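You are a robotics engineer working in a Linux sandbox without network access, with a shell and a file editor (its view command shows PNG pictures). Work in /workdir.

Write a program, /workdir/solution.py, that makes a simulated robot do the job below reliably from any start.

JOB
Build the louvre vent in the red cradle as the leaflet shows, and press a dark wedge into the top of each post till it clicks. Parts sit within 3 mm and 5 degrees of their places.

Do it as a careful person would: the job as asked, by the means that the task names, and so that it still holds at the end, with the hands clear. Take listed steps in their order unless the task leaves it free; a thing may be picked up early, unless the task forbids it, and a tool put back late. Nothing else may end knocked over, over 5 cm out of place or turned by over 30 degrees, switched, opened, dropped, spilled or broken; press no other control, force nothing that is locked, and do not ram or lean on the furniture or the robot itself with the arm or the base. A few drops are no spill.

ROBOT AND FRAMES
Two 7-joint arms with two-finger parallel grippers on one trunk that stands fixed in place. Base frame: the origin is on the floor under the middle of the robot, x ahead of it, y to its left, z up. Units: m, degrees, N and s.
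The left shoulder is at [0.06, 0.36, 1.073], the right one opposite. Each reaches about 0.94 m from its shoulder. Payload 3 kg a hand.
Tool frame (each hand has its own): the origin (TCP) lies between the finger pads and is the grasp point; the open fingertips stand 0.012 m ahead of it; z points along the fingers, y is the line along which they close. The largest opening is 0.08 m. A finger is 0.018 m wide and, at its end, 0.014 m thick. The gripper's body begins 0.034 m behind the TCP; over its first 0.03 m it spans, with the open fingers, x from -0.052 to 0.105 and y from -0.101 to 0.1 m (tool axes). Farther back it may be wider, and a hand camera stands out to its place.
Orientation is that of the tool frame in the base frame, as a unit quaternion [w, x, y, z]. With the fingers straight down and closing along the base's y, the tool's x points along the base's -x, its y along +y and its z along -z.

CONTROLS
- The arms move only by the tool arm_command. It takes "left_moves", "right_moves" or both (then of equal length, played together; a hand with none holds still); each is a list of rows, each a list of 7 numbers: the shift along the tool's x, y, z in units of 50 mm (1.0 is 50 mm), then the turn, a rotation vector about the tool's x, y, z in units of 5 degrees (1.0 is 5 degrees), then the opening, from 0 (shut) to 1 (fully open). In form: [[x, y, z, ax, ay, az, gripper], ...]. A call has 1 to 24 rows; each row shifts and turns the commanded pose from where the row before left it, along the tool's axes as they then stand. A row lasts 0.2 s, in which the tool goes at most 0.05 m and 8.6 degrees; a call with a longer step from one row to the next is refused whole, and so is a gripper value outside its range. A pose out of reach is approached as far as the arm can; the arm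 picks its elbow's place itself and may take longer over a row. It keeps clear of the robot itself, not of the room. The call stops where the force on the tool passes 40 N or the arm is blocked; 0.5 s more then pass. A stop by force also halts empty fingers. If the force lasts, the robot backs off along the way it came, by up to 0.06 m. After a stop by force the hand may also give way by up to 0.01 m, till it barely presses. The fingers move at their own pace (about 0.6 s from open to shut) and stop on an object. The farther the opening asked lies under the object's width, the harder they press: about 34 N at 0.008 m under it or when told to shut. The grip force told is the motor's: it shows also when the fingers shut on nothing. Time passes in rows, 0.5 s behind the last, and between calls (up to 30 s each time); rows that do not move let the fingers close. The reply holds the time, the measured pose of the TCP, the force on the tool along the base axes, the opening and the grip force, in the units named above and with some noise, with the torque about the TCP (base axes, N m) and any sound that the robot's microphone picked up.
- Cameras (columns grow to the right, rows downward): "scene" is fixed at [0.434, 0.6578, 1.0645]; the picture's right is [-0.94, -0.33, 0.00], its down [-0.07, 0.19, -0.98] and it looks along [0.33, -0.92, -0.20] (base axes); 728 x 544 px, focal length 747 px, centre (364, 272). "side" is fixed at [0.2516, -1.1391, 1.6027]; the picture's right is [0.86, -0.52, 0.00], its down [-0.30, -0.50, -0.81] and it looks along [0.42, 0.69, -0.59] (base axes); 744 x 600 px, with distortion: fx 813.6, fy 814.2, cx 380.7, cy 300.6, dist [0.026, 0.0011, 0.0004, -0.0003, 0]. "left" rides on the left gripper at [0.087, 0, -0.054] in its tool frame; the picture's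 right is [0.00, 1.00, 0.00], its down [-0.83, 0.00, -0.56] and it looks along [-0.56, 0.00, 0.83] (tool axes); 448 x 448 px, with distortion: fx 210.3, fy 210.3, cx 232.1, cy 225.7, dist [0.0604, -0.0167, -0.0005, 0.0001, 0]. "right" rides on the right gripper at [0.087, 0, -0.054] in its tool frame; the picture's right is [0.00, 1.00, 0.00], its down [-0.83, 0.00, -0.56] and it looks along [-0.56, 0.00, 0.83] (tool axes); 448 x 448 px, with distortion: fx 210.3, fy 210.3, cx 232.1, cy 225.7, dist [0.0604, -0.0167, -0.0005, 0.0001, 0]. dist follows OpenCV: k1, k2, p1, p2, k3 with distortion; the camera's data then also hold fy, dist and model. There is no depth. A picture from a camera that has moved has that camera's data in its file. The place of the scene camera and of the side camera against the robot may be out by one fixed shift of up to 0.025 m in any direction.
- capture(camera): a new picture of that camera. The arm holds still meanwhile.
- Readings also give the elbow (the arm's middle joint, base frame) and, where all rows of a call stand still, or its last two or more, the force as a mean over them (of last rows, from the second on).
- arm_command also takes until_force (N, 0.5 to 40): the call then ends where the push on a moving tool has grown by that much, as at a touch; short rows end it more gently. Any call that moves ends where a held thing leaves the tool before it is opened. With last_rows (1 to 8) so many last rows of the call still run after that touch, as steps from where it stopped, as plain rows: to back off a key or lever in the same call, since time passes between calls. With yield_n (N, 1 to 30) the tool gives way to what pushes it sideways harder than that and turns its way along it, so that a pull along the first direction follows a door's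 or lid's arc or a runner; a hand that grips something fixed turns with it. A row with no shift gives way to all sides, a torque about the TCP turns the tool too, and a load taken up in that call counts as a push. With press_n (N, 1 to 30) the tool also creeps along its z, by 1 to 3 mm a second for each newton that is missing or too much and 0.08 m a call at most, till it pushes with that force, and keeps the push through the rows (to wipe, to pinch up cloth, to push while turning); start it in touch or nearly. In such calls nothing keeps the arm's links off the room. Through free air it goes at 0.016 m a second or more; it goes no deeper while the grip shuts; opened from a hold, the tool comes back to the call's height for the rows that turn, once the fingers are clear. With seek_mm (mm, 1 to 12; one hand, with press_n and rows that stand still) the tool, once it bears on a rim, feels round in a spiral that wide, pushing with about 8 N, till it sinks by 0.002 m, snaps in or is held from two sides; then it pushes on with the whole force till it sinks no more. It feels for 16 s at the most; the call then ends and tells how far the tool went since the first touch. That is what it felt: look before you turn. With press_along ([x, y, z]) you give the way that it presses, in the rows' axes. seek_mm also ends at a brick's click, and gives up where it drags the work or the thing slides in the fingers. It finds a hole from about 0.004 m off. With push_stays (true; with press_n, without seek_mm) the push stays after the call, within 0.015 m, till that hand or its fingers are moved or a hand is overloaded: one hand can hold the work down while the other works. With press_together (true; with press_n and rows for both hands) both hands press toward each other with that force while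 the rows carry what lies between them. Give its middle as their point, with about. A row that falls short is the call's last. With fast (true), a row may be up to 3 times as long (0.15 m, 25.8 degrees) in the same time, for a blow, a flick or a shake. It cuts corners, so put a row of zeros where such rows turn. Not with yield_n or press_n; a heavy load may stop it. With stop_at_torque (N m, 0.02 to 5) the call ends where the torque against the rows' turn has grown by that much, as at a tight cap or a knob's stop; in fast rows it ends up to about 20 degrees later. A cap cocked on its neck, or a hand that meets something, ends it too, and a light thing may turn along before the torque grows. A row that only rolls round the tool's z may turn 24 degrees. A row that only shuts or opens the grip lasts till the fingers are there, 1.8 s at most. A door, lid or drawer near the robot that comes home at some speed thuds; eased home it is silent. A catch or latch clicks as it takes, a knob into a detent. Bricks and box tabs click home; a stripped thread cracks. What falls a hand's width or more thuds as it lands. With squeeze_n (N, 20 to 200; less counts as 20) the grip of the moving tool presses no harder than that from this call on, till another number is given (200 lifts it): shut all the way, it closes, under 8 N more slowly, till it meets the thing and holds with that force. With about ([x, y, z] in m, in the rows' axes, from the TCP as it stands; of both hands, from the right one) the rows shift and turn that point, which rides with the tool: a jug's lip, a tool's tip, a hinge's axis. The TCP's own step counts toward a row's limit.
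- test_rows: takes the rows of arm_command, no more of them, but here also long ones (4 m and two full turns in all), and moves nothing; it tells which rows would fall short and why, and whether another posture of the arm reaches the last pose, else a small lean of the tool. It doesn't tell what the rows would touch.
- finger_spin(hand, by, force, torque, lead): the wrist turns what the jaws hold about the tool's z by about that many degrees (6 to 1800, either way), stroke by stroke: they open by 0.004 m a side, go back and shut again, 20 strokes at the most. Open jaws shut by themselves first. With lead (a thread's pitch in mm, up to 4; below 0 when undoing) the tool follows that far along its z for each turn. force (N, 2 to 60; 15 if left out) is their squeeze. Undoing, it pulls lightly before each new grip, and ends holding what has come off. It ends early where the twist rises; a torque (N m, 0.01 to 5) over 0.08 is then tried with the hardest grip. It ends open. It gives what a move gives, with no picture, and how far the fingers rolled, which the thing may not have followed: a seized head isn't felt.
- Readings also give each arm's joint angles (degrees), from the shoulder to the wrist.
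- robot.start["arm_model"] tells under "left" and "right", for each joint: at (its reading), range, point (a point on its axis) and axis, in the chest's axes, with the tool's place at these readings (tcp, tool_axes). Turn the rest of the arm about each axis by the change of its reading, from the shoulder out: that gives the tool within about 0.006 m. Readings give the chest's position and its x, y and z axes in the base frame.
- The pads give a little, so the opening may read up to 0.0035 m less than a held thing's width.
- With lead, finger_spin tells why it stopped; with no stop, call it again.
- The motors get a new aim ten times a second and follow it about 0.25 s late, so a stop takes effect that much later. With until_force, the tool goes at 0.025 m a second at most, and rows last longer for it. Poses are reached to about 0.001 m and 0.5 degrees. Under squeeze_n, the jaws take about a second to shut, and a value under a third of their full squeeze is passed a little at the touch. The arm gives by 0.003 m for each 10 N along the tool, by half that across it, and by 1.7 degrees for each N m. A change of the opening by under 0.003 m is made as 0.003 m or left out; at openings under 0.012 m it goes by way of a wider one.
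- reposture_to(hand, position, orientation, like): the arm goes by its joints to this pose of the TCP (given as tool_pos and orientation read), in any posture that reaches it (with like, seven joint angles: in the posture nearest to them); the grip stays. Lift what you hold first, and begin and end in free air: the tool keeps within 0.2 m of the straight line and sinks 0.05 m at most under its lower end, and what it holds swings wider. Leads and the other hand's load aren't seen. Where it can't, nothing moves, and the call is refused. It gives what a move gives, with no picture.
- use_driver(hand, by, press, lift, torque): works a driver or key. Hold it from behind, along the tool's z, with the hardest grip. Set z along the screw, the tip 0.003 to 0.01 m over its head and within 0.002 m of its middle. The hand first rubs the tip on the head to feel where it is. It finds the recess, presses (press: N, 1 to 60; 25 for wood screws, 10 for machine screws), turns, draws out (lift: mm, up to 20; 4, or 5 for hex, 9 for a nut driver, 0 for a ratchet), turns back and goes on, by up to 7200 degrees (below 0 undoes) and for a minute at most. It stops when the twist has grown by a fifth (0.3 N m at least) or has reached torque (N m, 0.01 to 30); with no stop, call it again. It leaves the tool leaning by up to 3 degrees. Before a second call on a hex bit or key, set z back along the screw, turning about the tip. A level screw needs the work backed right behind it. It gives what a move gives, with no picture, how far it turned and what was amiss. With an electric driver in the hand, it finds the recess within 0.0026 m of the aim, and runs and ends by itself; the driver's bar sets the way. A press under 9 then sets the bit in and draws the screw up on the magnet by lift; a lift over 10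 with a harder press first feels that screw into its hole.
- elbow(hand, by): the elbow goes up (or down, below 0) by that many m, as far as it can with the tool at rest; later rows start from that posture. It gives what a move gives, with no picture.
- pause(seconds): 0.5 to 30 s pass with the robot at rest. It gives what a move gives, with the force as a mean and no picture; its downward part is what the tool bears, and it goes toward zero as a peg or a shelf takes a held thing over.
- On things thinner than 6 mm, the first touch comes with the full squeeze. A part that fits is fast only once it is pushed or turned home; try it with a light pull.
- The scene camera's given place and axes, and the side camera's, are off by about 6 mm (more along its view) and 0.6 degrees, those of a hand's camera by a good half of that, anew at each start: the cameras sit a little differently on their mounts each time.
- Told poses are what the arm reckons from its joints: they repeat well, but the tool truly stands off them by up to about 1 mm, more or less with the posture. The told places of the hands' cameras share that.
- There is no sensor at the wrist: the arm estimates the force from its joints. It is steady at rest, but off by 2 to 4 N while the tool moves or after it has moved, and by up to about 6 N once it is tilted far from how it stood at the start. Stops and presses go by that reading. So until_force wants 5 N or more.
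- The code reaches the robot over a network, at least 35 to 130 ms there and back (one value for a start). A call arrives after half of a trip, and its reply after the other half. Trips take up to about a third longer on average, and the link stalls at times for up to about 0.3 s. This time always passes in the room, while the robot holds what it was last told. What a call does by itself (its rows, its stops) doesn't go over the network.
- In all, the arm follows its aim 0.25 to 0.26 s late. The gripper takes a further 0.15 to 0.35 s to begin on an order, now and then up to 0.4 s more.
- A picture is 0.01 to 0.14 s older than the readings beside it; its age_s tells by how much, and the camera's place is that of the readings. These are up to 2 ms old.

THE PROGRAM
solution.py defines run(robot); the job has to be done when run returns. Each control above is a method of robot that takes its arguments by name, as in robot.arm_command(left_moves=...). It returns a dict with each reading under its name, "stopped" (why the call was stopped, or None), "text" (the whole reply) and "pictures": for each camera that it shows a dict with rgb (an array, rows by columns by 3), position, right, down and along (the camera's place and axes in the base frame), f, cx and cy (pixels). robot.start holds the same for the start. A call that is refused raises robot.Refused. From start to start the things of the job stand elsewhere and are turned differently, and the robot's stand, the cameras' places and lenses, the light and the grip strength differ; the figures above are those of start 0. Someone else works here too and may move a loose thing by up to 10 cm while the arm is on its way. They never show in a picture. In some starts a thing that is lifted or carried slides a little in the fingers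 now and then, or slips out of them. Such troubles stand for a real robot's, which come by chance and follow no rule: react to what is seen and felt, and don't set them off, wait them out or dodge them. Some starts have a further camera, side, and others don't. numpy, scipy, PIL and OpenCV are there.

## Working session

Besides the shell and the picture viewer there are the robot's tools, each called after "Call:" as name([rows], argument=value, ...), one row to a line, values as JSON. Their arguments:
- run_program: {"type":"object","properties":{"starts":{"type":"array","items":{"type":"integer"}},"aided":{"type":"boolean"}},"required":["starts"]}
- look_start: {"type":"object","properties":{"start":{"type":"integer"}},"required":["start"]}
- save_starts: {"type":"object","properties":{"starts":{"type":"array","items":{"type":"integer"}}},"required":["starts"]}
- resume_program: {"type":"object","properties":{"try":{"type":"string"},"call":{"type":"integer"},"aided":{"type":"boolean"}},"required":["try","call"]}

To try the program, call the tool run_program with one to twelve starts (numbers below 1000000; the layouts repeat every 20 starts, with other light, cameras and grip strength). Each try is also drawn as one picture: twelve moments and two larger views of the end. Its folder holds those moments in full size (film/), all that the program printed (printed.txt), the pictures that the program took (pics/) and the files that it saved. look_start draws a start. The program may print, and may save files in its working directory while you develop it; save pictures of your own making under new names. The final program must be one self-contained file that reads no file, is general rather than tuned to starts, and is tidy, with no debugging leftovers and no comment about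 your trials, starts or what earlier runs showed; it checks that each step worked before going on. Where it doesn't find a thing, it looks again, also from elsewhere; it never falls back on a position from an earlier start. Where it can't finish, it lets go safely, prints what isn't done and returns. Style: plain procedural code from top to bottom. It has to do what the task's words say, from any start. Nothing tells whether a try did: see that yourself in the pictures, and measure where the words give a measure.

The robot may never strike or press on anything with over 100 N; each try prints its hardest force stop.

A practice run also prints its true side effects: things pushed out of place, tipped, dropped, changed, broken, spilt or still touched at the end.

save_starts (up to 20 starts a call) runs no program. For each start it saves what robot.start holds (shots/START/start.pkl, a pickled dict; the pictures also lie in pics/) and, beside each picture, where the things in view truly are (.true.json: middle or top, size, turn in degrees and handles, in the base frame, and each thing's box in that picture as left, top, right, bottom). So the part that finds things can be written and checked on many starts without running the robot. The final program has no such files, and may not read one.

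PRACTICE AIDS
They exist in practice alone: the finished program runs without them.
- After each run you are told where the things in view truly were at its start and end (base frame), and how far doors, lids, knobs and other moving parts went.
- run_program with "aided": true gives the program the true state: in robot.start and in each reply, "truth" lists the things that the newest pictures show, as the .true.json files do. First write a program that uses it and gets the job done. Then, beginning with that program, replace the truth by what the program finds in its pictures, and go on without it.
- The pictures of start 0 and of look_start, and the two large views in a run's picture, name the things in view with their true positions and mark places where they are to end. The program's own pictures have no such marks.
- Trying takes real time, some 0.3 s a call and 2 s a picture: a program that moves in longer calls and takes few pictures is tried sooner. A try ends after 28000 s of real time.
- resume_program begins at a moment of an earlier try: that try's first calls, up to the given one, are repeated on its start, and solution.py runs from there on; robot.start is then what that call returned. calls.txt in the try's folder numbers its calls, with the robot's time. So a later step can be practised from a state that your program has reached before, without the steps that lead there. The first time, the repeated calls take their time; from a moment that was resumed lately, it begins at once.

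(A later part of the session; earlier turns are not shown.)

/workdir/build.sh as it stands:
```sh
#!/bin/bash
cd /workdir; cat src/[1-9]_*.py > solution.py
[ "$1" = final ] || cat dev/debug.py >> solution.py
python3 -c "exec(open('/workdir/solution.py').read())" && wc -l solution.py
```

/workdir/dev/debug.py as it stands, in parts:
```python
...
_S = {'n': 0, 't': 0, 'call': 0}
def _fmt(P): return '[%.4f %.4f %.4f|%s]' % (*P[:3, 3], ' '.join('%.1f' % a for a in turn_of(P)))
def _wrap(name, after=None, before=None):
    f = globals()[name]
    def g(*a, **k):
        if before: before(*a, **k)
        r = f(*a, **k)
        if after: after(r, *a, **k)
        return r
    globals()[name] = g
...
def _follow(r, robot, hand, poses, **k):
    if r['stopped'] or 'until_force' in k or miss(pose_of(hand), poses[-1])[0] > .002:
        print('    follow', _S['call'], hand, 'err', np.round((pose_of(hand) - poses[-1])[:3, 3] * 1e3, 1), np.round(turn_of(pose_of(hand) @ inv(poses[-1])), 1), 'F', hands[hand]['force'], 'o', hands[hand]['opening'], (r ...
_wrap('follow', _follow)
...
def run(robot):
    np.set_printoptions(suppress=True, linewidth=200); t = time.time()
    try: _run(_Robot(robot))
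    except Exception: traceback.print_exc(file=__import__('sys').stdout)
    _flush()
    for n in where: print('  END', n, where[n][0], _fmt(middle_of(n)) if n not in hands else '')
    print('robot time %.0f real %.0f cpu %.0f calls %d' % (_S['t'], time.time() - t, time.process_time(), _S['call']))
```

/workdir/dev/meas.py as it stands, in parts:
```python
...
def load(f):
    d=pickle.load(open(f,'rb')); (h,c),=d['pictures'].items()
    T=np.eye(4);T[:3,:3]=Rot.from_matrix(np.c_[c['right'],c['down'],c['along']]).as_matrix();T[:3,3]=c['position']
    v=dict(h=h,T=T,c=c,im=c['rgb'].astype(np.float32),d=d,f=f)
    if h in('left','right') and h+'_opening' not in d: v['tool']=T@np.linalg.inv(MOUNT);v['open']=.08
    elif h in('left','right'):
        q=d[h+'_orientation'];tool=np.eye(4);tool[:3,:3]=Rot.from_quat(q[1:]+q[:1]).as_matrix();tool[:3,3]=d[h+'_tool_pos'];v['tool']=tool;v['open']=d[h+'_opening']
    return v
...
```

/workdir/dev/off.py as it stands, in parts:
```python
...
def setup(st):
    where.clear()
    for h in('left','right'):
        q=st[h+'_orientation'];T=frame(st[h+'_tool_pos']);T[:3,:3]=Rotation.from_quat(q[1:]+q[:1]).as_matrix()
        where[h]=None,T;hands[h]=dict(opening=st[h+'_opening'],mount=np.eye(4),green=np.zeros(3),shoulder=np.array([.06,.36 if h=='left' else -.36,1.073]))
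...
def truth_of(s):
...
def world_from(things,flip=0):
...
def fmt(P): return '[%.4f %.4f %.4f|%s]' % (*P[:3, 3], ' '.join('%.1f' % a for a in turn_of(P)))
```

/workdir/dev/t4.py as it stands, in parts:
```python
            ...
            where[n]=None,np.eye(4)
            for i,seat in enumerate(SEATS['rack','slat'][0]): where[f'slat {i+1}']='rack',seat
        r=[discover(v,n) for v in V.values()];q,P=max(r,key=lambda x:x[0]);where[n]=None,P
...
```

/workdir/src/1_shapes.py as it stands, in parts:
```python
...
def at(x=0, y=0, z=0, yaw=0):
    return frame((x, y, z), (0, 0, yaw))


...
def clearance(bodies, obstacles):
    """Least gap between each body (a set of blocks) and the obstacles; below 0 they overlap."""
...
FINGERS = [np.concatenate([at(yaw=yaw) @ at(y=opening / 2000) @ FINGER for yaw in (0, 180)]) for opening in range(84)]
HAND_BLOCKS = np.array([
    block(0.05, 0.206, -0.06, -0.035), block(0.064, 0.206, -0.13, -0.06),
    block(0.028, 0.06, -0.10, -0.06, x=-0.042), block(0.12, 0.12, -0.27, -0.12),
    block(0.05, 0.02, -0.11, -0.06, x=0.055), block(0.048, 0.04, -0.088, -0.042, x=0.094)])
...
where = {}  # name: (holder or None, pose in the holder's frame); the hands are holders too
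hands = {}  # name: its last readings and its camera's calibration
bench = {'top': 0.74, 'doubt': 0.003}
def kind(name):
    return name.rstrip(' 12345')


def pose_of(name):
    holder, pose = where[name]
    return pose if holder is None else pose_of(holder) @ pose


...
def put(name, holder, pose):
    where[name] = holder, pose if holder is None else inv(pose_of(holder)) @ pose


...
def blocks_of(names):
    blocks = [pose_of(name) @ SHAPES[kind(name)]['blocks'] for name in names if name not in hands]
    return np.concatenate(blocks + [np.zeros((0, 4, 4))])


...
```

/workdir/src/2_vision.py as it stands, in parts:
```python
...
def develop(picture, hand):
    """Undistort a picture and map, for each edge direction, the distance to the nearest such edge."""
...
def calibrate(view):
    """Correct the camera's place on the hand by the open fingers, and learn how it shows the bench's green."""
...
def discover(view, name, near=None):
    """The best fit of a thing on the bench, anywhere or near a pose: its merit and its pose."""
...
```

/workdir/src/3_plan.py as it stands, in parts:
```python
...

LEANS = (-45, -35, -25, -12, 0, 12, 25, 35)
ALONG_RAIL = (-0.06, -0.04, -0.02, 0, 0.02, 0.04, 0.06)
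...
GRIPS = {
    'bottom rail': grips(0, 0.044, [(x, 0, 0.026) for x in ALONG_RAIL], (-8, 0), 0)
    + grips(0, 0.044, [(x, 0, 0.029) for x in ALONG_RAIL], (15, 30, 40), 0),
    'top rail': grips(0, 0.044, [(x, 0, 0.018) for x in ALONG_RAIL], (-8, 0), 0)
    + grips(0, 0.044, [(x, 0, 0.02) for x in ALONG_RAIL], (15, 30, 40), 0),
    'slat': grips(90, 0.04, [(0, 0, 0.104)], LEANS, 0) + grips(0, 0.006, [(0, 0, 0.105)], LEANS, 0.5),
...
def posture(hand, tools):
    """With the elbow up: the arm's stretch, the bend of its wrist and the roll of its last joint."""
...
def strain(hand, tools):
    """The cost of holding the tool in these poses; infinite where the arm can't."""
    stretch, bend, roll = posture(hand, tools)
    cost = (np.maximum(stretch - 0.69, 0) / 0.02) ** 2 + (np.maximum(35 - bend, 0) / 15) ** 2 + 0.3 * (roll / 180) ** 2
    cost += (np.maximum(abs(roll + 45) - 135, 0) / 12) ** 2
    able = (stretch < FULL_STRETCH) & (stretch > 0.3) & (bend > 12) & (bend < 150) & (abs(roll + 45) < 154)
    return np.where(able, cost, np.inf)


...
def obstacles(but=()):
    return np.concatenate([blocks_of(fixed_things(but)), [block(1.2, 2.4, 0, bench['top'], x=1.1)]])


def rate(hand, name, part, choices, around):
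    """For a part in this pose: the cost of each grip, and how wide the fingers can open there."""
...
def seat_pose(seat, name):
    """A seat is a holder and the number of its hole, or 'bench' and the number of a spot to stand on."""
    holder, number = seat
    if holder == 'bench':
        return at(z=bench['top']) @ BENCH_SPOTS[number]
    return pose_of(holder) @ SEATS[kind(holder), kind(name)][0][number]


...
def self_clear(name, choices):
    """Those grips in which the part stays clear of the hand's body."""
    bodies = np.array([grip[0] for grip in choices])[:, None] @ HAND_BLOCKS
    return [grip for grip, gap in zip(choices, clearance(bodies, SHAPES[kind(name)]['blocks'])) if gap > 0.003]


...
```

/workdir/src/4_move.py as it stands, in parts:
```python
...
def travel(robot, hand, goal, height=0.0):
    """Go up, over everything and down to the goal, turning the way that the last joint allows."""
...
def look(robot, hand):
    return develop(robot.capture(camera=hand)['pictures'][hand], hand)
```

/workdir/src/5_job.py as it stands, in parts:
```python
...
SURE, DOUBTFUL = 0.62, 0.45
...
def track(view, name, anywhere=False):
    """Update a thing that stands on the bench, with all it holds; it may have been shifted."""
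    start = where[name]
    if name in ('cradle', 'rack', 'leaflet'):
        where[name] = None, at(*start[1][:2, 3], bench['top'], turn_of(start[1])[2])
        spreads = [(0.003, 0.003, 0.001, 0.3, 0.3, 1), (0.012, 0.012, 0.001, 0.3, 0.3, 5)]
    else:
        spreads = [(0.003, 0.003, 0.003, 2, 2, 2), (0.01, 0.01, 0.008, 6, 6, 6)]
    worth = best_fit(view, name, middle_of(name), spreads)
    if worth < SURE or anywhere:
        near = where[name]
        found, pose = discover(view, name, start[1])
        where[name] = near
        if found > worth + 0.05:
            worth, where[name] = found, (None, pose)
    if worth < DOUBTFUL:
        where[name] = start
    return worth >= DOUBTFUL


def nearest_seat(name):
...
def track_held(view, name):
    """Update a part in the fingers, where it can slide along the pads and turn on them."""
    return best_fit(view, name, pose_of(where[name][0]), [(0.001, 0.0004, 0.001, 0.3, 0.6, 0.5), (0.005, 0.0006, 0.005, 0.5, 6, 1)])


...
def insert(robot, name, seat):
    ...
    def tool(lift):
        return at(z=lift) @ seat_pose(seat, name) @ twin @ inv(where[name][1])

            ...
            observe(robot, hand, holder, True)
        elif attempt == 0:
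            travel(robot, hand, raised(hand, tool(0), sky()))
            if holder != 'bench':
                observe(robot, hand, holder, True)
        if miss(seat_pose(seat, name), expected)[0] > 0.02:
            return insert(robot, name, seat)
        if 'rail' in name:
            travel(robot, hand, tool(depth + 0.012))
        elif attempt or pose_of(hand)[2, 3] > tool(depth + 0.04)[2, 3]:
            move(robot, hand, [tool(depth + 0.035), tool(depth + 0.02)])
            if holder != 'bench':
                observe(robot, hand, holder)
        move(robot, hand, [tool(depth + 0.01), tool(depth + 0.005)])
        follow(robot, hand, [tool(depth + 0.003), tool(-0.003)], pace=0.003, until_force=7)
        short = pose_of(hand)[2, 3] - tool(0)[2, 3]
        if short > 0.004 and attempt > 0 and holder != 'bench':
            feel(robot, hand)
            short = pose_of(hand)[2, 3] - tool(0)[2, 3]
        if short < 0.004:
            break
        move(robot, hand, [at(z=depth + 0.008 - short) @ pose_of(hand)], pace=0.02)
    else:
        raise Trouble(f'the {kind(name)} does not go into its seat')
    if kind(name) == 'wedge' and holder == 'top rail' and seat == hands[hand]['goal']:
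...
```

View /tmp/a.png

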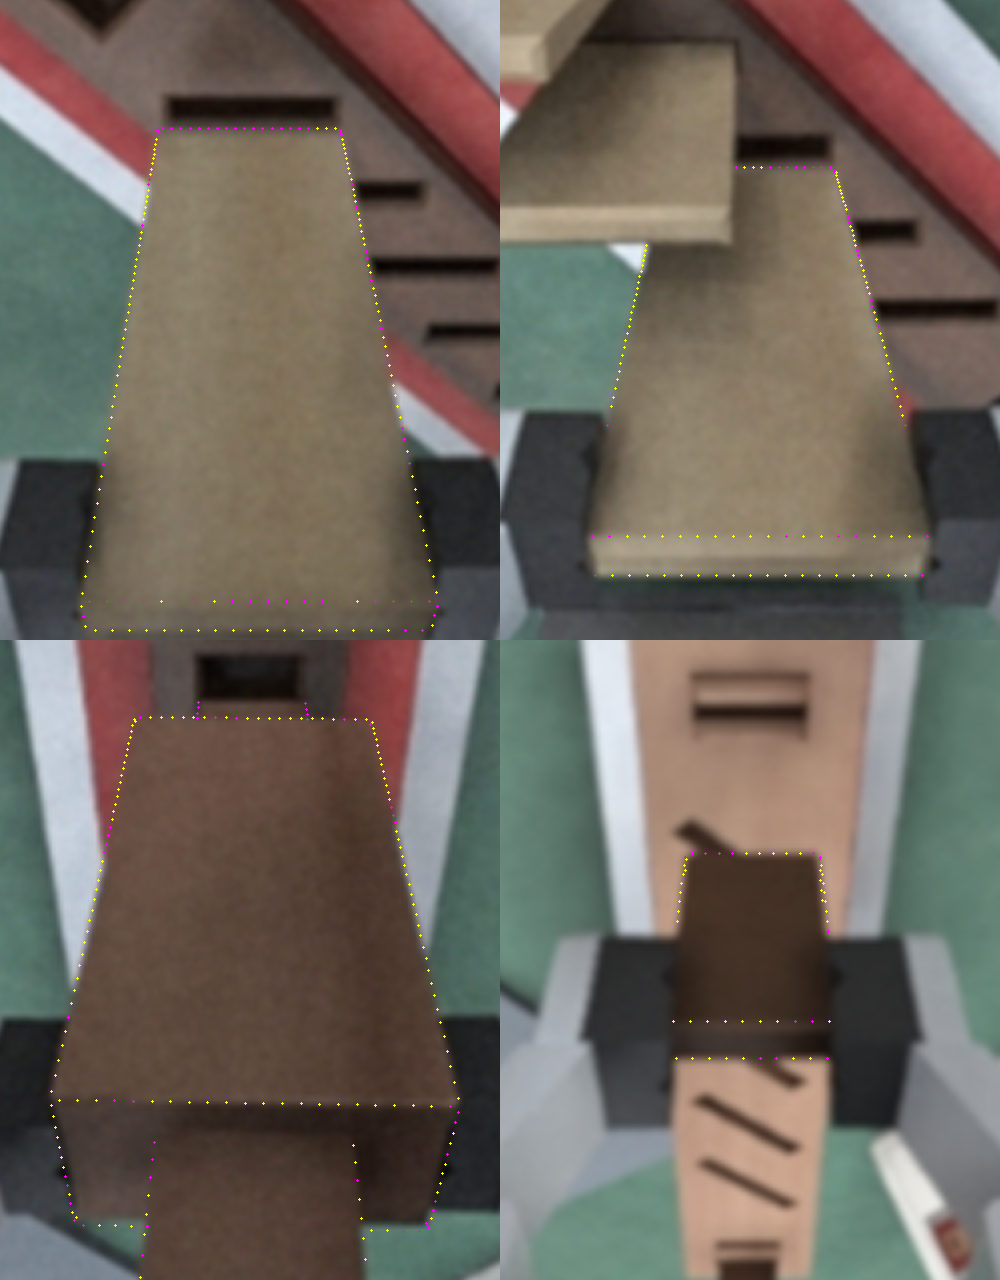

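```bash
cd /workdir; cat dev/t6.py; python3 dev/t6.py 5 16; python3 - <<'E'
exec(open('/workdir/dev/off.py').read())
for s in range(20):
    print(s,[(t['name'][-6:],*np.round(t['centre'][:2],2).tolist(),t.get('yaw')) for t in truth_of(s) if t['name'] in('red vent cradle','slat rack') or 'leaflet' in t['name']])
E
```

```text
exec(open('/workdir/dev/off.py').read())
def desc(n,o):
    c,h,g,op,seat=o
    if h is None: return 'NONE!!!!!'
    lean=np.degrees(np.arcsin(g[0][2,0]))
    return '%s%.0f/%+.0f%s>%s(%.0f)'%(h[0].upper(),g[1]*1e3,lean,'@%d'%(g[0][0,3]*1e3) if 'rail' in n else '','air' if seat is None else seat[0][:2]+str(seat[1]),c)
def transfer(n,goal):
    out=[]
    for k in range(5):
        o=plan(n,goal);out.append(desc(n,o))
        if o[1] is None: put(n,goal[0],seat_pose(goal,n));break
        if o[4] is None:
            h=o[1];put(n,None,at(.62,0,1.0,0));continue
        put(n,None if o[4][0]=='bench' else o[4][0],seat_pose(o[4],n))
        if o[4]==goal: break
    return '+'.join(out)
for s in map(int,sys.argv[1:]):
    st=pickle.load(open(f'/workdir/shots/{s}/start.pkl','rb'));setup(st);lying=world_from(truth_of(s));t0=time.time()
    if 'leaflet' not in where:
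        V=[develop(st['pictures'][h],h) for h in hands];[calibrate(v) for v in V];where['leaflet']=None,max([discover(v,'leaflet') for v in V],key=lambda x:x[0])[1]
    for i,t in enumerate(lying): where[f'post {i+3}']=None,at(*t['centre'],t['yaw'])@frame(turn=(0,90,0))@at(z=-.0605)
    print('--',s,'cradle',pose_of('cradle')[:2,3],round(turn_of(pose_of('cradle'))[2]),'rack',pose_of('rack')[:2,3],'leaf',pose_of('leaflet')[:2,3])
    line=''
    for holder,k in(('cradle','bottom rail'),('bottom rail','slat'),('bottom rail','post'),('bottom rail','top rail'),('top rail','wedge')):
        goals=[(holder,i) for i in range(len(SEATS[holder,k][0]))];parts=[n for n in where if kind(n)==k]
        while goals:
            best=[min((plan(n,g)[0],n,g) for n in parts) for g in goals];c,n,g=max(best,key=lambda b:b[0] if np.isfinite(b[0]) else -1)
            line+=transfer(n,g)+' ';goals.remove(g);parts.remove(n)
        line+='| '
    print('  ',line,'%.0fs'%(time.time()-t0))
-- 5 cradle [ 0.81 -0.2 ] -157 rack [0.79 0.18] leaf [ 1.02 -0.39]
   R44/-8@0>cr0(2) | R40/-35>bo4(6) L40/-12>ra4(13)+R40/-35>bo2(6) L40/-12>ra4(13)+R40/-35>bo3(6) L40/-12>ra4(13)+R40/-35>bo1(6) L40/-12>ra4(13)+R40/-35>bo0(6) | L44/+0>ra1(8)+R44/-12>bo1(2) NONE!!!!! | R44/-8@-20>bo0(2) | L20/+0>be0(19)+R20/+0>to1(1) NONE!!!!! |  4s
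-- 16 cradle [ 0.78 -0.21] 37 rack [0.72 0.07] leaf [ 0.96 -0.25]
   R44/+0@0>cr0(1) | R40/-12>bo4(1) R40/+12>bo3(4) R40/+12>bo2(4) R40/-25>bo1(7) L40/-12>ra4(8)+R40/+0>bo0(1) | R44/+0>bo0(1) NONE!!!!! | R44/+0@0>bo0(1) | R20/-25>to1(4) R20/+0>to0(1) |  4s
0 [('cradle', 0.73, -0.2, -159.0), ('t rack', 0.75, 0.06, -86.0)]
1 [('cradle', 0.7, -0.25, 134.0), ('t rack', 0.72, 0.07, -92.0)]
2 [('cradle', 0.71, -0.18, 111.0), ('t rack', 0.73, 0.17, -94.0)]
3 [('cradle', 0.79, -0.16, -28.0), ('t rack', 0.77, 0.12, -90.0)]
4 [('cradle', 0.71, -0.19, 179.0), ('t rack', 0.72, 0.18, -91.0), ('eaflet', 1.03, -0.09, -87.0)]
5 [('cradle', 0.81, -0.2, -157.0), ('t rack', 0.79, 0.18, -99.0)]
6 [('cradle', 0.75, -0.06, -173.0), ('t rack', 0.74, 0.22, -91.0)]
7 [('cradle', 0.74, -0.16, -166.0), ('t rack', 0.71, 0.16, -88.0)]
8 [('cradle', 0.76, -0.16, 71.0), ('t rack', 0.77, 0.17, -90.0)]
9 [('cradle', 0.72, -0.08, -85.0), ('t rack', 0.73, 0.22, -92.0)]
10 [('cradle', 0.75, -0.19, 47.0), ('t rack', 0.72, 0.18, -88.0)]
11 [('cradle', 0.76, 0.01, -30.0), ('t rack', 0.72, 0.28, -90.0), ('eaflet', 1.05, -0.08, -91.0)]
12 [('cradle', 0.74, -0.22, 60.0), ('t rack', 0.72, 0.08, -90.0)]
13 [('cradle', 0.73, -0.15, 22.0), ('t rack', 0.73, 0.17, -87.0)]
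14 [('cradle', 0.78, -0.12, 167.0), ('t rack', 0.72, 0.21, -93.0)]
15 [('cradle', 0.75, -0.11, -65.0), ('t rack', 0.77, 0.22, -87.0)]
16 [('cradle', 0.78, -0.21, 37.0), ('t rack', 0.72, 0.07, -93.0)]
17 [('cradle', 0.76, -0.12, 102.0), ('t rack', 0.73, 0.21, -93.0)]
18 [('cradle', 0.84, -0.17, -49.0), ('t rack', 0.77, 0.12, -90.0)]
19 [('cradle', 0.74, -0.23, 65.0), ('t rack', 0.72, 0.12, -92.0)]
```

```bash
cd /workdir; cat > dev/t8.py <<'E'
exec(open('/workdir/dev/off.py').read())
for s in (5,16):
    st=pickle.load(open(f'/workdir/shots/{s}/start.pkl','rb'));setup(st);lying=world_from(truth_of(s))
    V=[develop(st['pictures'][h],h) for h in hands];[calibrate(v) for v in V];r=max([discover(v,'leaflet') for v in V],key=lambda x:x[0]);where['leaflet']=None,r[1];print(r[0],fmt(r[1]))
    put('bottom rail','cradle',seat_pose(('cradle',0),'bottom rail'))
    for i in range(5): put(f'slat {i+1}','bottom rail',seat_pose(('bottom rail',i),'slat'))
    name=[n for n in where if kind(n)=='post'][0]
    P=max((seat_pose(('bottom rail',i),'post') for i in range(2)),key=lambda P:P[0,3]);print(fmt(P))
    for g in GRIPS['post']:
        T=P@g[0];up=at(z=.13)@T;a=posture('right',T);b=posture('right',up)
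        if max(a[0],b[0])>.73: continue
        print('w%d lean %+.0f'%(g[1]*1e3,np.degrees(np.arcsin(g[0][2,0]))),np.round(a,3),np.round(b,3),'hand',clearance((T@HAND_BLOCKS)[None],obstacles([name,'leaflet']))*1e3,'leaf',clearance((T@HAND_BLOCKS)[None],blocks_of(['leaflet']))*1e3,'fing',clearance((T@FINGERS[round(g[1]*1e3+6)])[None],obstacles([name]))*1e3,len(self_clear(name,[g])),rate('right',name,P,[g],obstacles([name]))[0])
E
python3 dev/t8.py
```

```text
0.5824559810466762 [1.0201 -0.3905 0.7409|0.0 -0.0 93.1]
[0.9120 -0.1508 0.7690|-0.0 -0.0 -157.0]
w44 lean +25 [   0.71   41.99 -193.32] [   0.71   53.03 -192.06] hand [4.16] leaf [-41.86] fing [-0.7] 1 [inf]
w44 lean +35 [   0.69   22.66 -199.64] [   0.69   31.98 -196.52] hand [-2.67] leaf [-33.13] fing [3.92] 1 [inf]
w44 lean -45 [  0.68   8.85 -22.57] [  0.67  16.17 -24.45] hand [-36.26] leaf [-17.3] fing [5.26] 1 [inf]
w44 lean -35 [  0.69  22.66 -19.64] [  0.69  31.98 -16.52] hand [-36.26] leaf [-33.13] fing [3.92] 1 [inf]
w44 lean -25 [  0.71  41.99 -13.32] [  0.71  53.03 -12.06] hand [-28.04] leaf [-41.86] fing [-0.7] 1 [inf]
w22 lean +25 [   0.71   42.91 -193.2 ] [   0.72   56.44 -191.75] hand [25.16] leaf [-39.41] fing [-6.22] 1 [inf]
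w22 lean +35 [   0.69   23.71 -199.2 ] [   0.69   34.06 -196.  ] hand [18.33] leaf [-37.27] fing [-2.28] 1 [inf]
w22 lean -45 [  0.68   9.54 -23.99] [  0.67  17.91 -23.57] hand [-36.26] leaf [-26.83] fing [1.58] 1 [inf]
w22 lean -35 [  0.69  23.71 -19.2 ] [  0.69  34.06 -16.  ] hand [-28.87] leaf [-37.27] fing [-2.28] 1 [inf]
w22 lean -25 [  0.71  42.91 -13.2 ] [  0.72  56.44 -11.75] hand [-7.8] leaf [-39.41] fing [-6.22] 1 [inf]
0.9117692406964808 [0.9606 -0.2547 0.7377|0.0 0.1 -89.4]
[0.8692 -0.1440 0.7690|0.0 0.0 37.0]
w44 lean -45 [  0.65  15.69 -58.45] [  0.64  20.51 -54.18] hand [-36.26] leaf [50.] fing [12.74] 1 [inf]
w44 lean -35 [  0.66  21.59 -48.22] [  0.66  30.56 -40.9 ] hand [-36.26] leaf [50.] fing [12.92] 1 [inf]
w44 lean -25 [  0.68  33.9  -34.94] [  0.68  44.79 -31.11] hand [-28.04] leaf [50.] fing [17.23] 1 [inf]
w44 lean -12 [  0.71  57.47 -25.37] [  0.72  74.31 -23.92] hand [-0.45] leaf [50.] fing [21.58] 1 [inf]
w44 lean +12 [   0.71   57.47 -205.37] [   0.72   74.31 -203.92] hand [12.04] leaf [50.] fing [21.58] 1 [inf]
w44 lean +25 [   0.68   33.9  -214.94] [   0.68   44.79 -211.11] hand [4.16] leaf [50.] fing [17.23] 1 [inf]
w44 lean +35 [  0.66  21.59 131.78] [   0.66   30.56 -220.9 ] hand [-2.67] leaf [50.] fing [12.92] 1 [inf]
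w22 lean -45 [  0.65  16.06 -58.26] [  0.64  21.84 -52.77] hand [-36.26] leaf [50.] fing [13.37] 1 [inf]
w22 lean -35 [  0.66  22.71 -47.18] [  0.66  32.45 -39.67] hand [-28.87] leaf [50.] fing [16.53] 1 [inf]
w22 lean -25 [  0.68  35.3  -34.35] [  0.68  47.05 -30.48] hand [-7.8] leaf [50.] fing [18.73] 1 [inf]
w22 lean -12 [  0.71  58.95 -25.23] [  0.72  76.99 -23.71] hand [20.55] leaf [50.] fing [19.79] 1 [inf]
w22 lean +12 [   0.71   58.95 -205.23] [   0.72   76.99 -203.71] hand [33.04] leaf [50.] fing [19.79] 1 [inf]
w22 lean +25 [   0.68   35.3  -214.35] [   0.68   47.05 -210.48] hand [25.16] leaf [50.] fing [18.73] 1 [inf]
w22 lean +35 [  0.66  22.71 132.82] [   0.66   32.45 -219.67] hand [18.33] leaf [50.] fing [16.53] 1 [inf]
w14 lean +35 [  0.71  65.29 -91.82] [   0.72   78.25 -100.1 ] hand [28.95] leaf [50.] fing [3.38] 1 [inf]
w14 lean -45 [ 0.71 64.29 96.07] [ 0.71 71.93 88.21] hand [26.33] leaf [50.] fing [2.01] 1 [inf]
w14 lean -35 [ 0.71 65.29 88.18] [ 0.72 78.25 79.9 ] hand [28.95] leaf [50.] fing [3.38] 1 [inf]
```

```bash
cd /workdir; python3 - <<'E'
p='src/3_plan.py';s=open(p).read()
s=s.replace("LEANS = (-45, -35, -25, -12, 0, 12, 25, 35)","LEANS = (-44, -36, -28, -20, -12, 0, 12, 20, 28, 36)")
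s=s.replace("(abs(roll + 45) < 154)","(abs(roll + 45) < 157)")
open(p,'w').write(s)
p='src/5_job.py';s=open(p).read()
s=s.replace("""    if worth < DOUBTFUL:
        where[name] = start
    return""","""    if worth < DOUBTFUL:
        where[name] = start
    elif name in ('cradle', 'rack'):
        bench['top'] += 0.3 * (pose_of(name)[2, 3] - bench['top'])
    return""")
s=s.replace("if short > 0.004 and attempt > 0 and holder != 'bench':","if short > 0.004 and holder != 'bench':")
s=s.replace("""            travel(robot, hand, tool(depth + 0.012))
""","""            travel(robot, hand, tool(depth + 0.025))
            track_held(look(robot, hand), name)
""")
open(p,'w').write(s)
p='dev/debug.py';s=open(p).read()
s=s.replace("_S = {","""_log = open('log.txt', 'w') if os.path.basename(os.getcwd()) != 'workdir' else None
import builtins
def _p(*a): builtins.print(*a, file=_log, flush=True)
def print(*a, **k): _p('>>>', *a); builtins.print(*a)
_S = {""",1)
a=s.index('def _fmt');s=s[:a]+s[a:].replace("print(","_p(")
s=s.replace("traceback._p_exc(file=__import__('sys').stdout)","print(traceback.format_exc())").replace("traceback.print_exc(file=__import__('sys').stdout)","print(traceback.format_exc())").replace("np.set__p","np.set_print")
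s=s.replace("""_wrap('feel', lambda r, *a: _p('    feel', r['stopped'], r['text'][-200:]))""","""_wrap('feel', lambda r, robot, hand, *a: _p('    feel', np.round((pose_of(hand) - _S['f0'])[:3, 3] * 1e3, 1), 'F', hands[hand]['force'], (r['stopped'] or '').split(': ', 1)[-1][:60]), lambda robot, hand, *a: _S.update(f0=pose_of(hand)))""")
s=s.replace("(r['stopped'] or '')[:90]","'TOUCH' if 'as was asked' in str(r['stopped']) else (r['stopped'] or '')[:150]")
open(p,'w').write(s)
E
grep -n "print" dev/debug.py; ./build.sh; python3 dev/t6.py 16 18 3
```

```text
7:def _p(*a): builtins.print(*a, file=_log, flush=True)
8:def print(*a, **k): _p('>>>', *a); builtins.print(*a)
65:    np.set_printoptions(suppress=True, linewidth=200); t = time.time()
67:    except Exception: print(traceback.format_exc())
1226 solution.py
-- 16 cradle [ 0.78 -0.21] 37 rack [0.72 0.07] leaf [ 0.96 -0.25]
   R44/+0@0>cr0(1) | R40/-12>bo4(1) R40/+12>bo3(4) R40/+12>bo2(4) R40/-20>bo1(4) R40/-28>bo0(8) | R22/-20>bo1(7) R44/-12>bo0(2) | R44/+0@0>bo0(1) | R20/-20>to1(2) R20/+0>to0(1) |  6s
-- 18 cradle [ 0.84 -0.17] -49 rack [0.77 0.12] leaf [ 1.11 -0.23]
   R44/-8@0>cr0(2) | R40/-20>bo1(11)+R6/-20>bo4(3) L6/-36>bo0(24)+R6/-36>bo3(12) L6/-12>ra4(13)+R40/-20>bo2(4) L6/-12>ra4(12)+R40/-20>bo1(3) L6/-36>bo0(10) | R44/+0>bo0(1) NONE!!!!! | R44/-8@20>bo0(2) | L20/-12>to0(2) NONE!!!!! |  5s
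-- 3 cradle [ 0.79 -0.16] -28 rack [0.77 0.12] leaf [ 1.01 -0.15]
   R44/-8@0>cr0(2) | L40/-20>bo0(13)+R6/-20>bo3(5) R40/-28>bo2(12) L40/-28>bo1(5) L40/+12>ra0(9)+L40/-20>bo0(2) NONE!!!!! | L44/-12>bo0(1) NONE!!!!! | R44/-8@0>bo0(1) | L20/+0>to0(1) NONE!!!!! |  6s
```

Call:
run_program(starts=[22,23,25,28,32,36])

```text
start 22: the program ran to its end; ended at 477 s after 239 calls; force stops 0; side effects: none; picture: runs/009_start22/film.png
truly, at the start (base frame, m): red vent cradle middle [0.708, -0.182, 0.755], turned 111.0 degrees; dark bottom rail middle [0.709, -0.426, 0.762], turned 179.0 degrees; light top rail middle [0.712, -0.539, 0.759], turned -164.0 degrees; pale slat middle [0.779, 0.253, 0.804], turned -49.0 degrees; pale slat middle [0.776, 0.209, 0.804], turned -49.0 degrees; pale slat middle [0.773, 0.165, 0.804], turned -49.0 degrees; pale slat middle [0.769, 0.122, 0.804], turned -49.0 degrees; pale slat middle [0.766, 0.078, 0.804], turned -49.0 degrees; tenoned post middle [0.699, 0.261, 0.812], turned -94.0 degrees; tenoned post middle [0.686, 0.081, 0.812], turned -94.0 degrees; dark wedge middle [0.695, 0.196, 0.773], turned -94.0 degrees; dark wedge middle [0.691, 0.146, 0.773], turned -94.0 degrees; slat rack middle [0.733, 0.168, 0.754], turned -94.0 degrees; vent rail board middle [0.736, -0.462, 0.744], turned -93.0 degrees
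truly, at the end (base frame, m): red vent cradle middle [0.705, -0.183, 0.755], turned 110.0 degrees; dark bottom rail middle [0.705, -0.184, 0.773], turned 110.0 degrees; light top rail middle [0.705, -0.184, 0.876], turned 111.0 degrees; pale slat middle [0.717, -0.215, 0.825], turned -24.0 degrees; pale slat middle [0.729, -0.247, 0.825], turned -24.0 degrees; pale slat middle [0.681, -0.12, 0.825], turned -24.0 degrees; pale slat middle [0.705, -0.184, 0.825], turned 156.0 degrees; pale slat middle [0.693, -0.152, 0.825], turned -24.0 degrees; tenoned post middle [0.665, -0.078, 0.829], turned -70.0 degrees; tenoned post middle [0.744, -0.29, 0.829], turned 111.0 degrees; dark wedge middle [0.665, -0.078, 0.892], turned -70.0 degrees; dark wedge middle [0.744, -0.29, 0.892], turned 111.0 degrees; orange work shirt middle [0.723, 0.53, 0.751], its own corners (two of the hem, then the upper outer ends) [[0.881, 0.575, 0.748], [0.881, 0.483, 0.75], [0.778, 0.43, 0.75], [0.778, 0.63, 0.75]], the middle of its top edge [0.906, 0.53, 0.742], 29% lying open; vent rail board middle [0.736, -0.462, 0.744], turned -93.0 degrees
The vent is built.

start 23: the program ran to its end; ended at 524 s after 275 calls; force stops 0; side effects: none; picture: runs/009_start23/film.png
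truly, at the start (base frame, m): red vent cradle middle [0.789, -0.163, 0.755], turned -28.0 degrees; dark bottom rail middle [0.813, -0.499, 0.762], turned -8.0 degrees; light top rail middle [0.802, -0.582, 0.759], turned -8.0 degrees; pale slat middle [0.81, 0.213, 0.804], turned -45.0 degrees; pale slat middle [0.81, 0.169, 0.804], turned -45.0 degrees; pale slat middle [0.81, 0.125, 0.804], turned -45.0 degrees; pale slat middle [0.81, 0.081, 0.804], turned -45.0 degrees; pale slat middle [0.81, 0.037, 0.804], turned -45.0 degrees; tenoned post middle [0.826, 0.329, 0.762], turned -92.0 degrees; tenoned post middle [0.73, 0.035, 0.812], turned -90.0 degrees; dark wedge middle [0.73, 0.15, 0.773], turned -90.0 degrees; dark wedge middle [0.73, 0.1, 0.773], turned -90.0 degrees; slat rack middle [0.77, 0.125, 0.754], turned -90.0 degrees; orange work shirt middle [0.773, 0.481, 0.75], its own corners (two of the hem, then the upper outer ends) [[0.93, 0.525, 0.749], [0.931, 0.436, 0.749], [0.829, 0.382, 0.749], [0.828, 0.58, 0.75]], the middle of its top edge [0.956, 0.481, 0.742], 29% lying open
truly, at the end (base frame, m): red vent cradle middle [0.789, -0.163, 0.755], turned -28.0 degrees; dark bottom rail middle [0.789, -0.163, 0.773], turned -28.0 degrees; light top rail middle [0.789, -0.164, 0.876], turned -28.0 degrees; pale slat middle [0.849, -0.195, 0.825], turned -163.0 degrees; pale slat middle [0.789, -0.163, 0.825], turned 17.0 degrees; pale slat middle [0.759, -0.147, 0.825], turned -163.0 degrees; pale slat middle [0.729, -0.132, 0.825], turned -163.0 degrees; pale slat middle [0.819, -0.179, 0.825], turned -163.0 degrees; tenoned post middle [0.689, -0.111, 0.829], turned -28.0 degrees; tenoned post middle [0.889, -0.216, 0.829], turned -28.0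 degrees; dark wedge middle [0.689, -0.111, 0.892], turned -28.0 degrees; dark wedge middle [0.889, -0.216, 0.892], turned 152.0 degrees
truly, parts that move: brown spares carton left bottom flap turns from 90 (shut) to 0 (open) degrees: 0 at the start, 0 to 0 on the way, 0 at the end
The vent is built.

start 25: the program ran to its end; ended at 590 s after 317 calls; force stops 0; side effects: none; picture: runs/009_start25/film.png
truly, at the start (base frame, m): red vent cradle middle [0.808, -0.195, 0.755], turned -156.0 degrees; dark bottom rail middle [0.826, -0.395, 0.762], turned 7.0 degrees; light top rail middle [0.782, -0.486, 0.759], turned 7.0 degrees; pale slat middle [0.845, 0.256, 0.804], turned -54.0 degrees; pale slat middle [0.838, 0.213, 0.804], turned -54.0 degrees; pale slat middle [0.83, 0.169, 0.804], turned -54.0 degrees; pale slat middle [0.823, 0.126, 0.804], turned -54.0 degrees; pale slat middle [0.816, 0.083, 0.804], turned -54.0 degrees; tenoned post middle [0.766, 0.271, 0.812], turned -99.0 degrees; tenoned post middle [0.699, -0.009, 0.753], turned 132.0 degrees; dark wedge middle [0.756, 0.207, 0.773], turned -99.0 degrees; dark wedge middle [0.747, 0.158, 0.773], turned -99.0 degrees; slat rack middle [0.791, 0.176, 0.754], turned -99.0 degrees; orange work shirt middle [0.773, 0.53, 0.751], its own corners (two of the hem, then the upper outer ends) [[0.93, 0.576, 0.748], [0.93, 0.484, 0.75], [0.828, 0.43, 0.75], [0.828, 0.631, 0.75]], the middle of its top edge [0.956, 0.53, 0.742], 29% lying open
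truly, at the end (base frame, m): red vent cradle middle [0.808, -0.195, 0.755], turned -157.0 degrees; dark bottom rail middle [0.808, -0.195, 0.773], turned 24.0 degrees; light top rail middle [0.808, -0.195, 0.876], turned 24.0 degrees; pale slat middle [0.839, -0.182, 0.825], turned -111.0 degrees; pale slat middle [0.871, -0.168, 0.825], turned -111.0 degrees; pale slat middle [0.777, -0.209, 0.825], turned -111.0 degrees; pale slat middle [0.808, -0.195, 0.825], turned -111.0 degrees; pale slat middle [0.746, -0.222, 0.825], turned -111.0 degrees; tenoned post middle [0.705, -0.24, 0.829], turned 24.0 degrees; tenoned post middle [0.912, -0.15, 0.829], turned 24.0 degrees; dark wedge middle [0.912, -0.15, 0.892], turned -156.0 degrees; dark wedge middle [0.705, -0.24, 0.892], turned 24.0 degrees
The vent is built.

start 28: the program ran to its end; ended at 307 s after 165 calls; force stops 0; side effects: none; picture: runs/009_start28/film.png
truly, at the start (base frame, m): red vent cradle middle [0.758, -0.16, 0.755], turned 71.0 degrees; dark bottom rail middle [0.836, -0.406, 0.762], turned 173.0 degrees; light top rail middle [0.882, -0.54, 0.758], turned -2.0 degrees; pale slat middle [0.814, 0.257, 0.804], turned -45.0 degrees; pale slat middle [0.814, 0.213, 0.804], turned -45.0 degrees; pale slat middle [0.813, 0.169, 0.804], turned -45.0 degrees; pale slat middle [0.813, 0.125, 0.804], turned -45.0 degrees; pale slat middle [0.813, 0.081, 0.804], turned -45.0 degrees; tenoned post middle [0.631, 0.137, 0.753], turned -179.0 degrees; tenoned post middle [0.733, 0.079, 0.812], turned -90.0 degrees; dark wedge middle [0.733, 0.194, 0.773], turned -90.0 degrees; dark wedge middle [0.733, 0.144, 0.773], turned -90.0 degrees; vent rail board middle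 [0.808, -0.457, 0.744], turned -87.0 degrees; slat rack middle [0.773, 0.169, 0.754], turned -90.0 degrees; orange work shirt middle [0.773, 0.53, 0.751], its own corners (two of the hem, then the upper outer ends) [[0.931, 0.575, 0.748], [0.931, 0.483, 0.75], [0.828, 0.43, 0.75], [0.828, 0.63, 0.75]], the middle of its top edge [0.956, 0.53, 0.742], 29% lying open
truly, at the end (base frame, m): red vent cradle middle [0.758, -0.16, 0.755], turned 71.0 degrees; dark bottom rail middle [0.758, -0.161, 0.773], turned -109.0 degrees; light top rail middle [0.882, -0.54, 0.758], turned -2.0 degrees; pale slat middle [0.736, -0.225, 0.825], turned -64.0 degrees; pale slat middle [0.747, -0.193, 0.825], turned -64.0 degrees; pale slat middle [0.758, -0.161, 0.825], turned -64.0 degrees; pale slat middle [0.78, -0.096, 0.825], turned -64.0 degrees; pale slat middle [0.769, -0.129, 0.825], turned -64.0 degrees; tenoned post middle [0.721, -0.267, 0.829], turned 70.0 degrees; tenoned post middle [0.795, -0.054, 0.829], turned -109.0 degrees; dark wedge middle [0.734, 0.194, 0.773], turned -90.0 degrees; dark wedge middle [0.734, 0.144, 0.773], turned -90.0 degrees; vent rail board middle [0.808, -0.457, 0.744], turned -87.0 degrees; louvre vent leaflet middle [1.1, -0.218, 0.873], turned -87.0 degrees
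truly, parts that move: brown spares carton back bottom flap turns from 90 (shut) to 0 (open) degrees: 0 at the start, 0 to 0 on the way, 0 at the end
no arm can bring the top rail to its seat
no arm can bring the top rail to its seat
no arm can bring the top rail to its seat
Not done: no arm can bring the top rail to its seat

start 32: the program ran to its end; ended at 384 s after 224 calls; force stops 0; side effects: none; picture: runs/009_start32/film.png
truly, at the start (base frame, m): red vent cradle middle [0.737, -0.221, 0.755], turned 60.0 degrees; dark bottom rail middle [0.739, -0.516, 0.762], turned 22.0 degrees; light top rail middle [0.77, -0.594, 0.759], turned 22.0 degrees; pale slat middle [0.76, 0.163, 0.804], turned -45.0 degrees; pale slat middle [0.76, 0.119, 0.804], turned -45.0 degrees; pale slat middle [0.76, 0.075, 0.804], turned -45.0 degrees; pale slat middle [0.76, 0.031, 0.804], turned -45.0 degrees; pale slat middle [0.76, -0.013, 0.804], turned -45.0 degrees; tenoned post middle [0.567, 0.137, 0.753], turned -17.0 degrees; tenoned post middle [0.566, 0.042, 0.753], turned -17.0 degrees; dark wedge middle [0.68, 0.1, 0.773], turned -90.0 degrees; dark wedge middle [0.68, 0.05, 0.773], turned -90.0 degrees; slat rack middle [0.72, 0.075, 0.754], turned -90.0 degrees; vent rail board middle [0.755, -0.555, 0.744], turned -68.0 degrees; orange work shirt middle [0.723, 0.43, 0.751], its own corners (two of the hem, then the upper outer ends) [[0.88, 0.475, 0.748], [0.881, 0.383, 0.75], [0.778, 0.33, 0.75], [0.778, 0.53, 0.75]], the middle of its top edge [0.906, 0.43, 0.742], 29% lying open; louvre vent leaflet middle [1.04, -0.204, 0.873], turned -88.0 degrees
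truly, at the end (base frame, m): red vent cradle middle [0.735, -0.222, 0.755], turned 60.0 degrees; dark bottom rail middle [0.735, -0.222, 0.773], turned 60.0 degrees; light top rail middle [0.735, -0.222, 0.876], turned 60.0 degrees; pale slat middle [0.769, -0.163, 0.825], turned -75.0 degrees; pale slat middle [0.752, -0.192, 0.825], turned -75.0 degrees; pale slat middle [0.735, -0.222, 0.825], turned -75.0 degrees; pale slat middle [0.718, -0.251, 0.825], turned -75.0 degrees; pale slat middle [0.701, -0.28, 0.825], turned -75.0 degrees; tenoned post middle [0.678, -0.319, 0.829], turned -120.0 degrees; tenoned post middle [0.792, -0.124, 0.829], turned -120.0 degrees; dark wedge middle [0.678, -0.319, 0.892], turned -120.0 degrees; dark wedge middle [0.792, -0.124, 0.892], turned -120.0 degrees; orange work shirt middle [0.723, 0.43, 0.751], its own corners (two of the hem, then the upper outer ends) [[0.88, 0.475, 0.748], [0.881, 0.383, 0.75], [0.778, 0.33, 0.75], [0.778, 0.53, 0.75]], the middle of its top edge [0.906, 0.43, 0.742], 29% lying open
The vent is built.

start 36: the program ran to its end; ended at 261 s after 149 calls; force stops 0; side effects: none; picture: runs/009_start36/film.png
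truly, at the start (base frame, m): red vent cradle middle [0.779, -0.212, 0.755], turned 37.0 degrees; dark bottom rail middle [0.825, -0.521, 0.762], turned 170.0 degrees; light top rail middle [0.702, -0.605, 0.759], turned -3.0 degrees; pale slat middle [0.764, 0.158, 0.804], turned -48.0 degrees; pale slat middle [0.761, 0.114, 0.804], turned -48.0 degrees; pale slat middle [0.758, 0.07, 0.804], turned -48.0 degrees; pale slat middle [0.756, 0.027, 0.804], turned -48.0 degrees; pale slat middle [0.753, -0.017, 0.804], turned -48.0 degrees; tenoned post middle [0.684, 0.165, 0.812], turned -93.0 degrees; tenoned post middle [0.673, -0.015, 0.812], turned -93.0 degrees; dark wedge middle [0.68, 0.1, 0.773], turned -93.0 degrees; dark wedge middle [0.677, 0.05, 0.773], turned -93.0 degrees; orange work shirt middle [0.723, 0.43, 0.751], its own corners (two of the hem, then the upper outer ends) [[0.88, 0.476, 0.748], [0.88, 0.384, 0.75], [0.778, 0.33, 0.75], [0.778, 0.531, 0.75]], the middle of its top edge [0.906, 0.43, 0.742], 29% lying open; slat rack middle [0.718, 0.073, 0.754], turned -93.0 degrees; vent rail board middle [0.738, -0.536, 0.744], turned -91.0 degrees
truly, at the end (base frame, m): red vent cradle middle [0.779, -0.212, 0.755], turned 37.0 degrees; dark bottom rail middle [0.779, -0.212, 0.773], turned -143.0 degrees; light top rail middle [0.703, -0.586, 0.759], turned -2.0 degrees; pale slat middle [0.725, -0.254, 0.825], turned 82.0 degrees; pale slat middle [0.752, -0.233, 0.825], turned -98.0 degrees; pale slat middle [0.806, -0.192, 0.825], turned -98.0 degrees; pale slat middle [0.779, -0.212, 0.825], turned -98.0 degrees; pale slat middle [0.833, -0.171, 0.825], turned -98.0 degrees; tenoned post middle [0.689, -0.281, 0.829], turned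 -143.0 degrees; tenoned post middle [0.869, -0.144, 0.829], turned -143.0 degrees; dark wedge middle [0.68, 0.1, 0.773], turned -93.0 degrees; dark wedge middle [0.677, 0.05, 0.773], turned -93.0 degrees; vent rail board middle [0.738, -0.536, 0.744], turned -91.0 degrees; orange work shirt middle [0.723, 0.43, 0.751], its own corners (two of the hem, then the upper outer ends) [[0.88, 0.476, 0.748], [0.88, 0.384, 0.75], [0.778, 0.33, 0.75], [0.778, 0.531, 0.75]], the middle of its top edge [0.906, 0.43, 0.742], 29% lying open
the right hand was stopped: stopped in row 1 (right hand): the held thing left the tool; the commanded pose is now the measured one
Not done: the right hand was stopped: stopped in row 1 (right hand): the held thing left the tool; the commanded pose is now the measured one
```

```bash
cd /workdir; cat > dev/brief.sh <<'E'
#!/bin/bash
# one line per hop
awk '/^PICK/{printf "\n%s %s%s %s %s %s%s",$2,$4,$5,substr($6,1,1),$7,$8,$9;next}
/^INSERT/{printf " >%s%s",$(NF-1),$NF;next}
/feel/{printf " feel%s",substr($0,index($0,"["),index($0,"]")-index($0,"[")+1);next}
/TOUCH/{s=substr($0,index($0,"[")+1);s=substr(s,1,index(s,"]")-1);n=split(s,a," ");printf " T%s",a[3];next}
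/HEARD/{printf " *%s*",$2;next}
/^>>>/{printf "\n%s",$0;next}
/^robot time/{printf "\n%s\n",$0}' $1/log.txt | tr -s ' '
E
chmod +x dev/brief.sh; for s in 22 23 25; do dev/brief.sh runs/009_start$s; done; sed -n '/^PICK.*top rail/,/>>>/p' runs/009_start36/log.txt | cut -c1-170
```

```text
4 bottomrail r w44 lean0 >('cradle',0) T12.9 feel[-2.9 1. -4.2] T12.8 feel[-2.6 2.4 -4. ] T9. feel[-3.9 -1.7 -5.7]
39 slat5 r w40 lean-20 >rail',1) T17. feel[ -0.2 1.4 -13.1]
56 slat4 r w40 lean20 >rail',2)
71 slat1 l w40 lean-12 >rail',0) T18.2 feel[ 0.4 1.8 -13.3]
89 slat1 r w40 lean0 >rail',3) T4.
105 slat2 l w40 lean-12 >rail',0) T19.1 feel[ -0.3 -1.2 -13.6]
122 slat2 r w40 lean0 >rail',4)
138 slat3 l w40 lean-12 >rail',0) T4.8
154 post2 r w44 lean0 >rail',1) T3.9
170 post1 l w44 lean0 >rail',0) T4.8
186 toprail r w44 lean0 >rail',0) T24.8 feel[ 0.1 -2. -21. ]
205 wedge2 r w20 lean-12 >rail',0) T4.1 *snap* T23.1
221 wedge1 l w20 lean0 >rail',1) T3.8 *snap* T22.8
>>> The vent is built.
robot time 477 real 852 cpu 74 calls 239

4 bottomrail r w44 lean0 >('cradle',0) T13.5 feel[-1.3 -0.5 -8.8]
23 slat1 l w40 lean-20 >rail',0) T3.1
39 slat1 r w6 lean-12 >rail',4)
55 slat5 r w40 lean-20 >rail',3) T17.5 feel[ -1. -1.4 -13.5]
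72 slat2 l w40 lean-20 >rail',0) T17.3 feel[ 1.3 1.2 -12.8]
90 slat2 r w40 lean0 >rail',2)
107 slat3 l w40 lean12 >('rack',0) T19.7 feel[ 2. 1.8 -18. ]
125 slat3 l w40 lean-28 >rail',1)
140 slat4 l w6 lean-12 >('rack',0)
155 slat4 l w40 lean-20 >rail',0) T17.9 feel[ -1.1 -2.7 -13. ]
171 post2 r w14 lean-28 >rail',1)
188 post1 l w44 lean-75
199 post1 r w44 lean0 >rail',0) T3.7
216 toprail r w44 lean0 >rail',0) T24.7 feel[ -2. 0.2 -21.3]
234 wedge2 r w20 lean-20 >rail',0) T4.7 *snap* T22.9
250 wedge1 l w20 lean-12 >rail',1) T17. feel[ 2.7 3.3 -3.5] T5.7 *snap* T21.9
>>> The vent is built.
robot time 524 real 918 cpu 76 calls 275

4 bottomrail r w44 lean0 >('cradle',0) T4.8
22 slat5 r w40 lean-28 >rail',4) T4.3
37 slat4 l w40 lean-20 >('rack',4) T22.7 feel[ -0.2 -0.4 -18. ]
54 slat4 r w40 lean-28 >rail',2) T3.7
70 slat3 l w40 lean-12 >('rack',4)
86 slat3 r w40 lean-28 >rail',3) T16.1 feel[ 0.2 0.5 -13.7]
103 slat1 l w40 lean-12 >('rack',4)
119 slat1 r w40 lean-28 >rail',1) T16.7 feel[ 1.3 1. -13.2]
136 slat2 l w40 lean-12 >('rack',4)
152 slat2 r w40 lean-36 >rail',0) T15.9 feel[ -0.8 -0.1 -13.4]
169 post2 l w44 lean-90
179 post2 r w22 lean28 >rail',0) T4.5
197 post1 l w44 lean0 >('rack',1)
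215 post1 r w44 lean-12 >rail',1) T4.5
231 toprail r w44 lean0 >rail',0) T3.
248 wedge2 l w20 lean0 >('bench',0) T3.1
264 wedge2 r w20 lean0 >rail',1) T6. T23.7 *snap* T18.
282 wedge1 l w20 lean0 >('bench',2) T4.8
298 wedge1 r w20 lean-28 >rail',0) *snap* T22.4
>>> The vent is built.
robot time 590 real 932 cpu 77 calls 317
PICK 140 t=248 top rail right w44 lean 0 x0 open 0.066 [0.7090 -0.6038 0.7481|0.2 -0.9 -2.6]
    travel 141 right [ 0.709 -0.604  0.92 ] q [-15.6, 34.2, -5.9, 92.4, 4.7, 53.0, -20.8] est [  0.606  53.112 -18.378]
   look 142 right t=252 faint 14
     fit top rail    0.93 (e0.94 c0.85 L1167) d [-3.8  0.   0.3] mm [-0.1  0.2 -0.3] deg
     discover top rail right 0.95 [0.7051 -0.6060 0.7492|-7.5 -0.4 -3.0]
   look 144 right t=254 faint 12
     fit top rail    0.96 (e0.97 c0.93 L1453) d [-1.4 -0.8  0.6] mm [-0.2  0.1 -0. ] deg
    follow 146 right err [-0.5 -0.7 -0.5] [-0.2 -0.   0. ] F [-1.5  1.1 -0.3] o 0.0658 
    fingers right 0 -> 0.0437 29.0 [-0.1  0.5  1.2]
INSERT 148 t=261 top rail ('bottom rail', 0)
    follow 149 right err [ -21.5 -464.2 -123.6] [ -0.1  -0.7 -40.3] F [-0.6  2.5 -0.1] o 0.0 stopped in row 1 (right hand): the held thing left the tool; the commanded po
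>>> the right hand was stopped: stopped in row 1 (right hand): the held thing left the tool; the commanded pose is now the measured one
```

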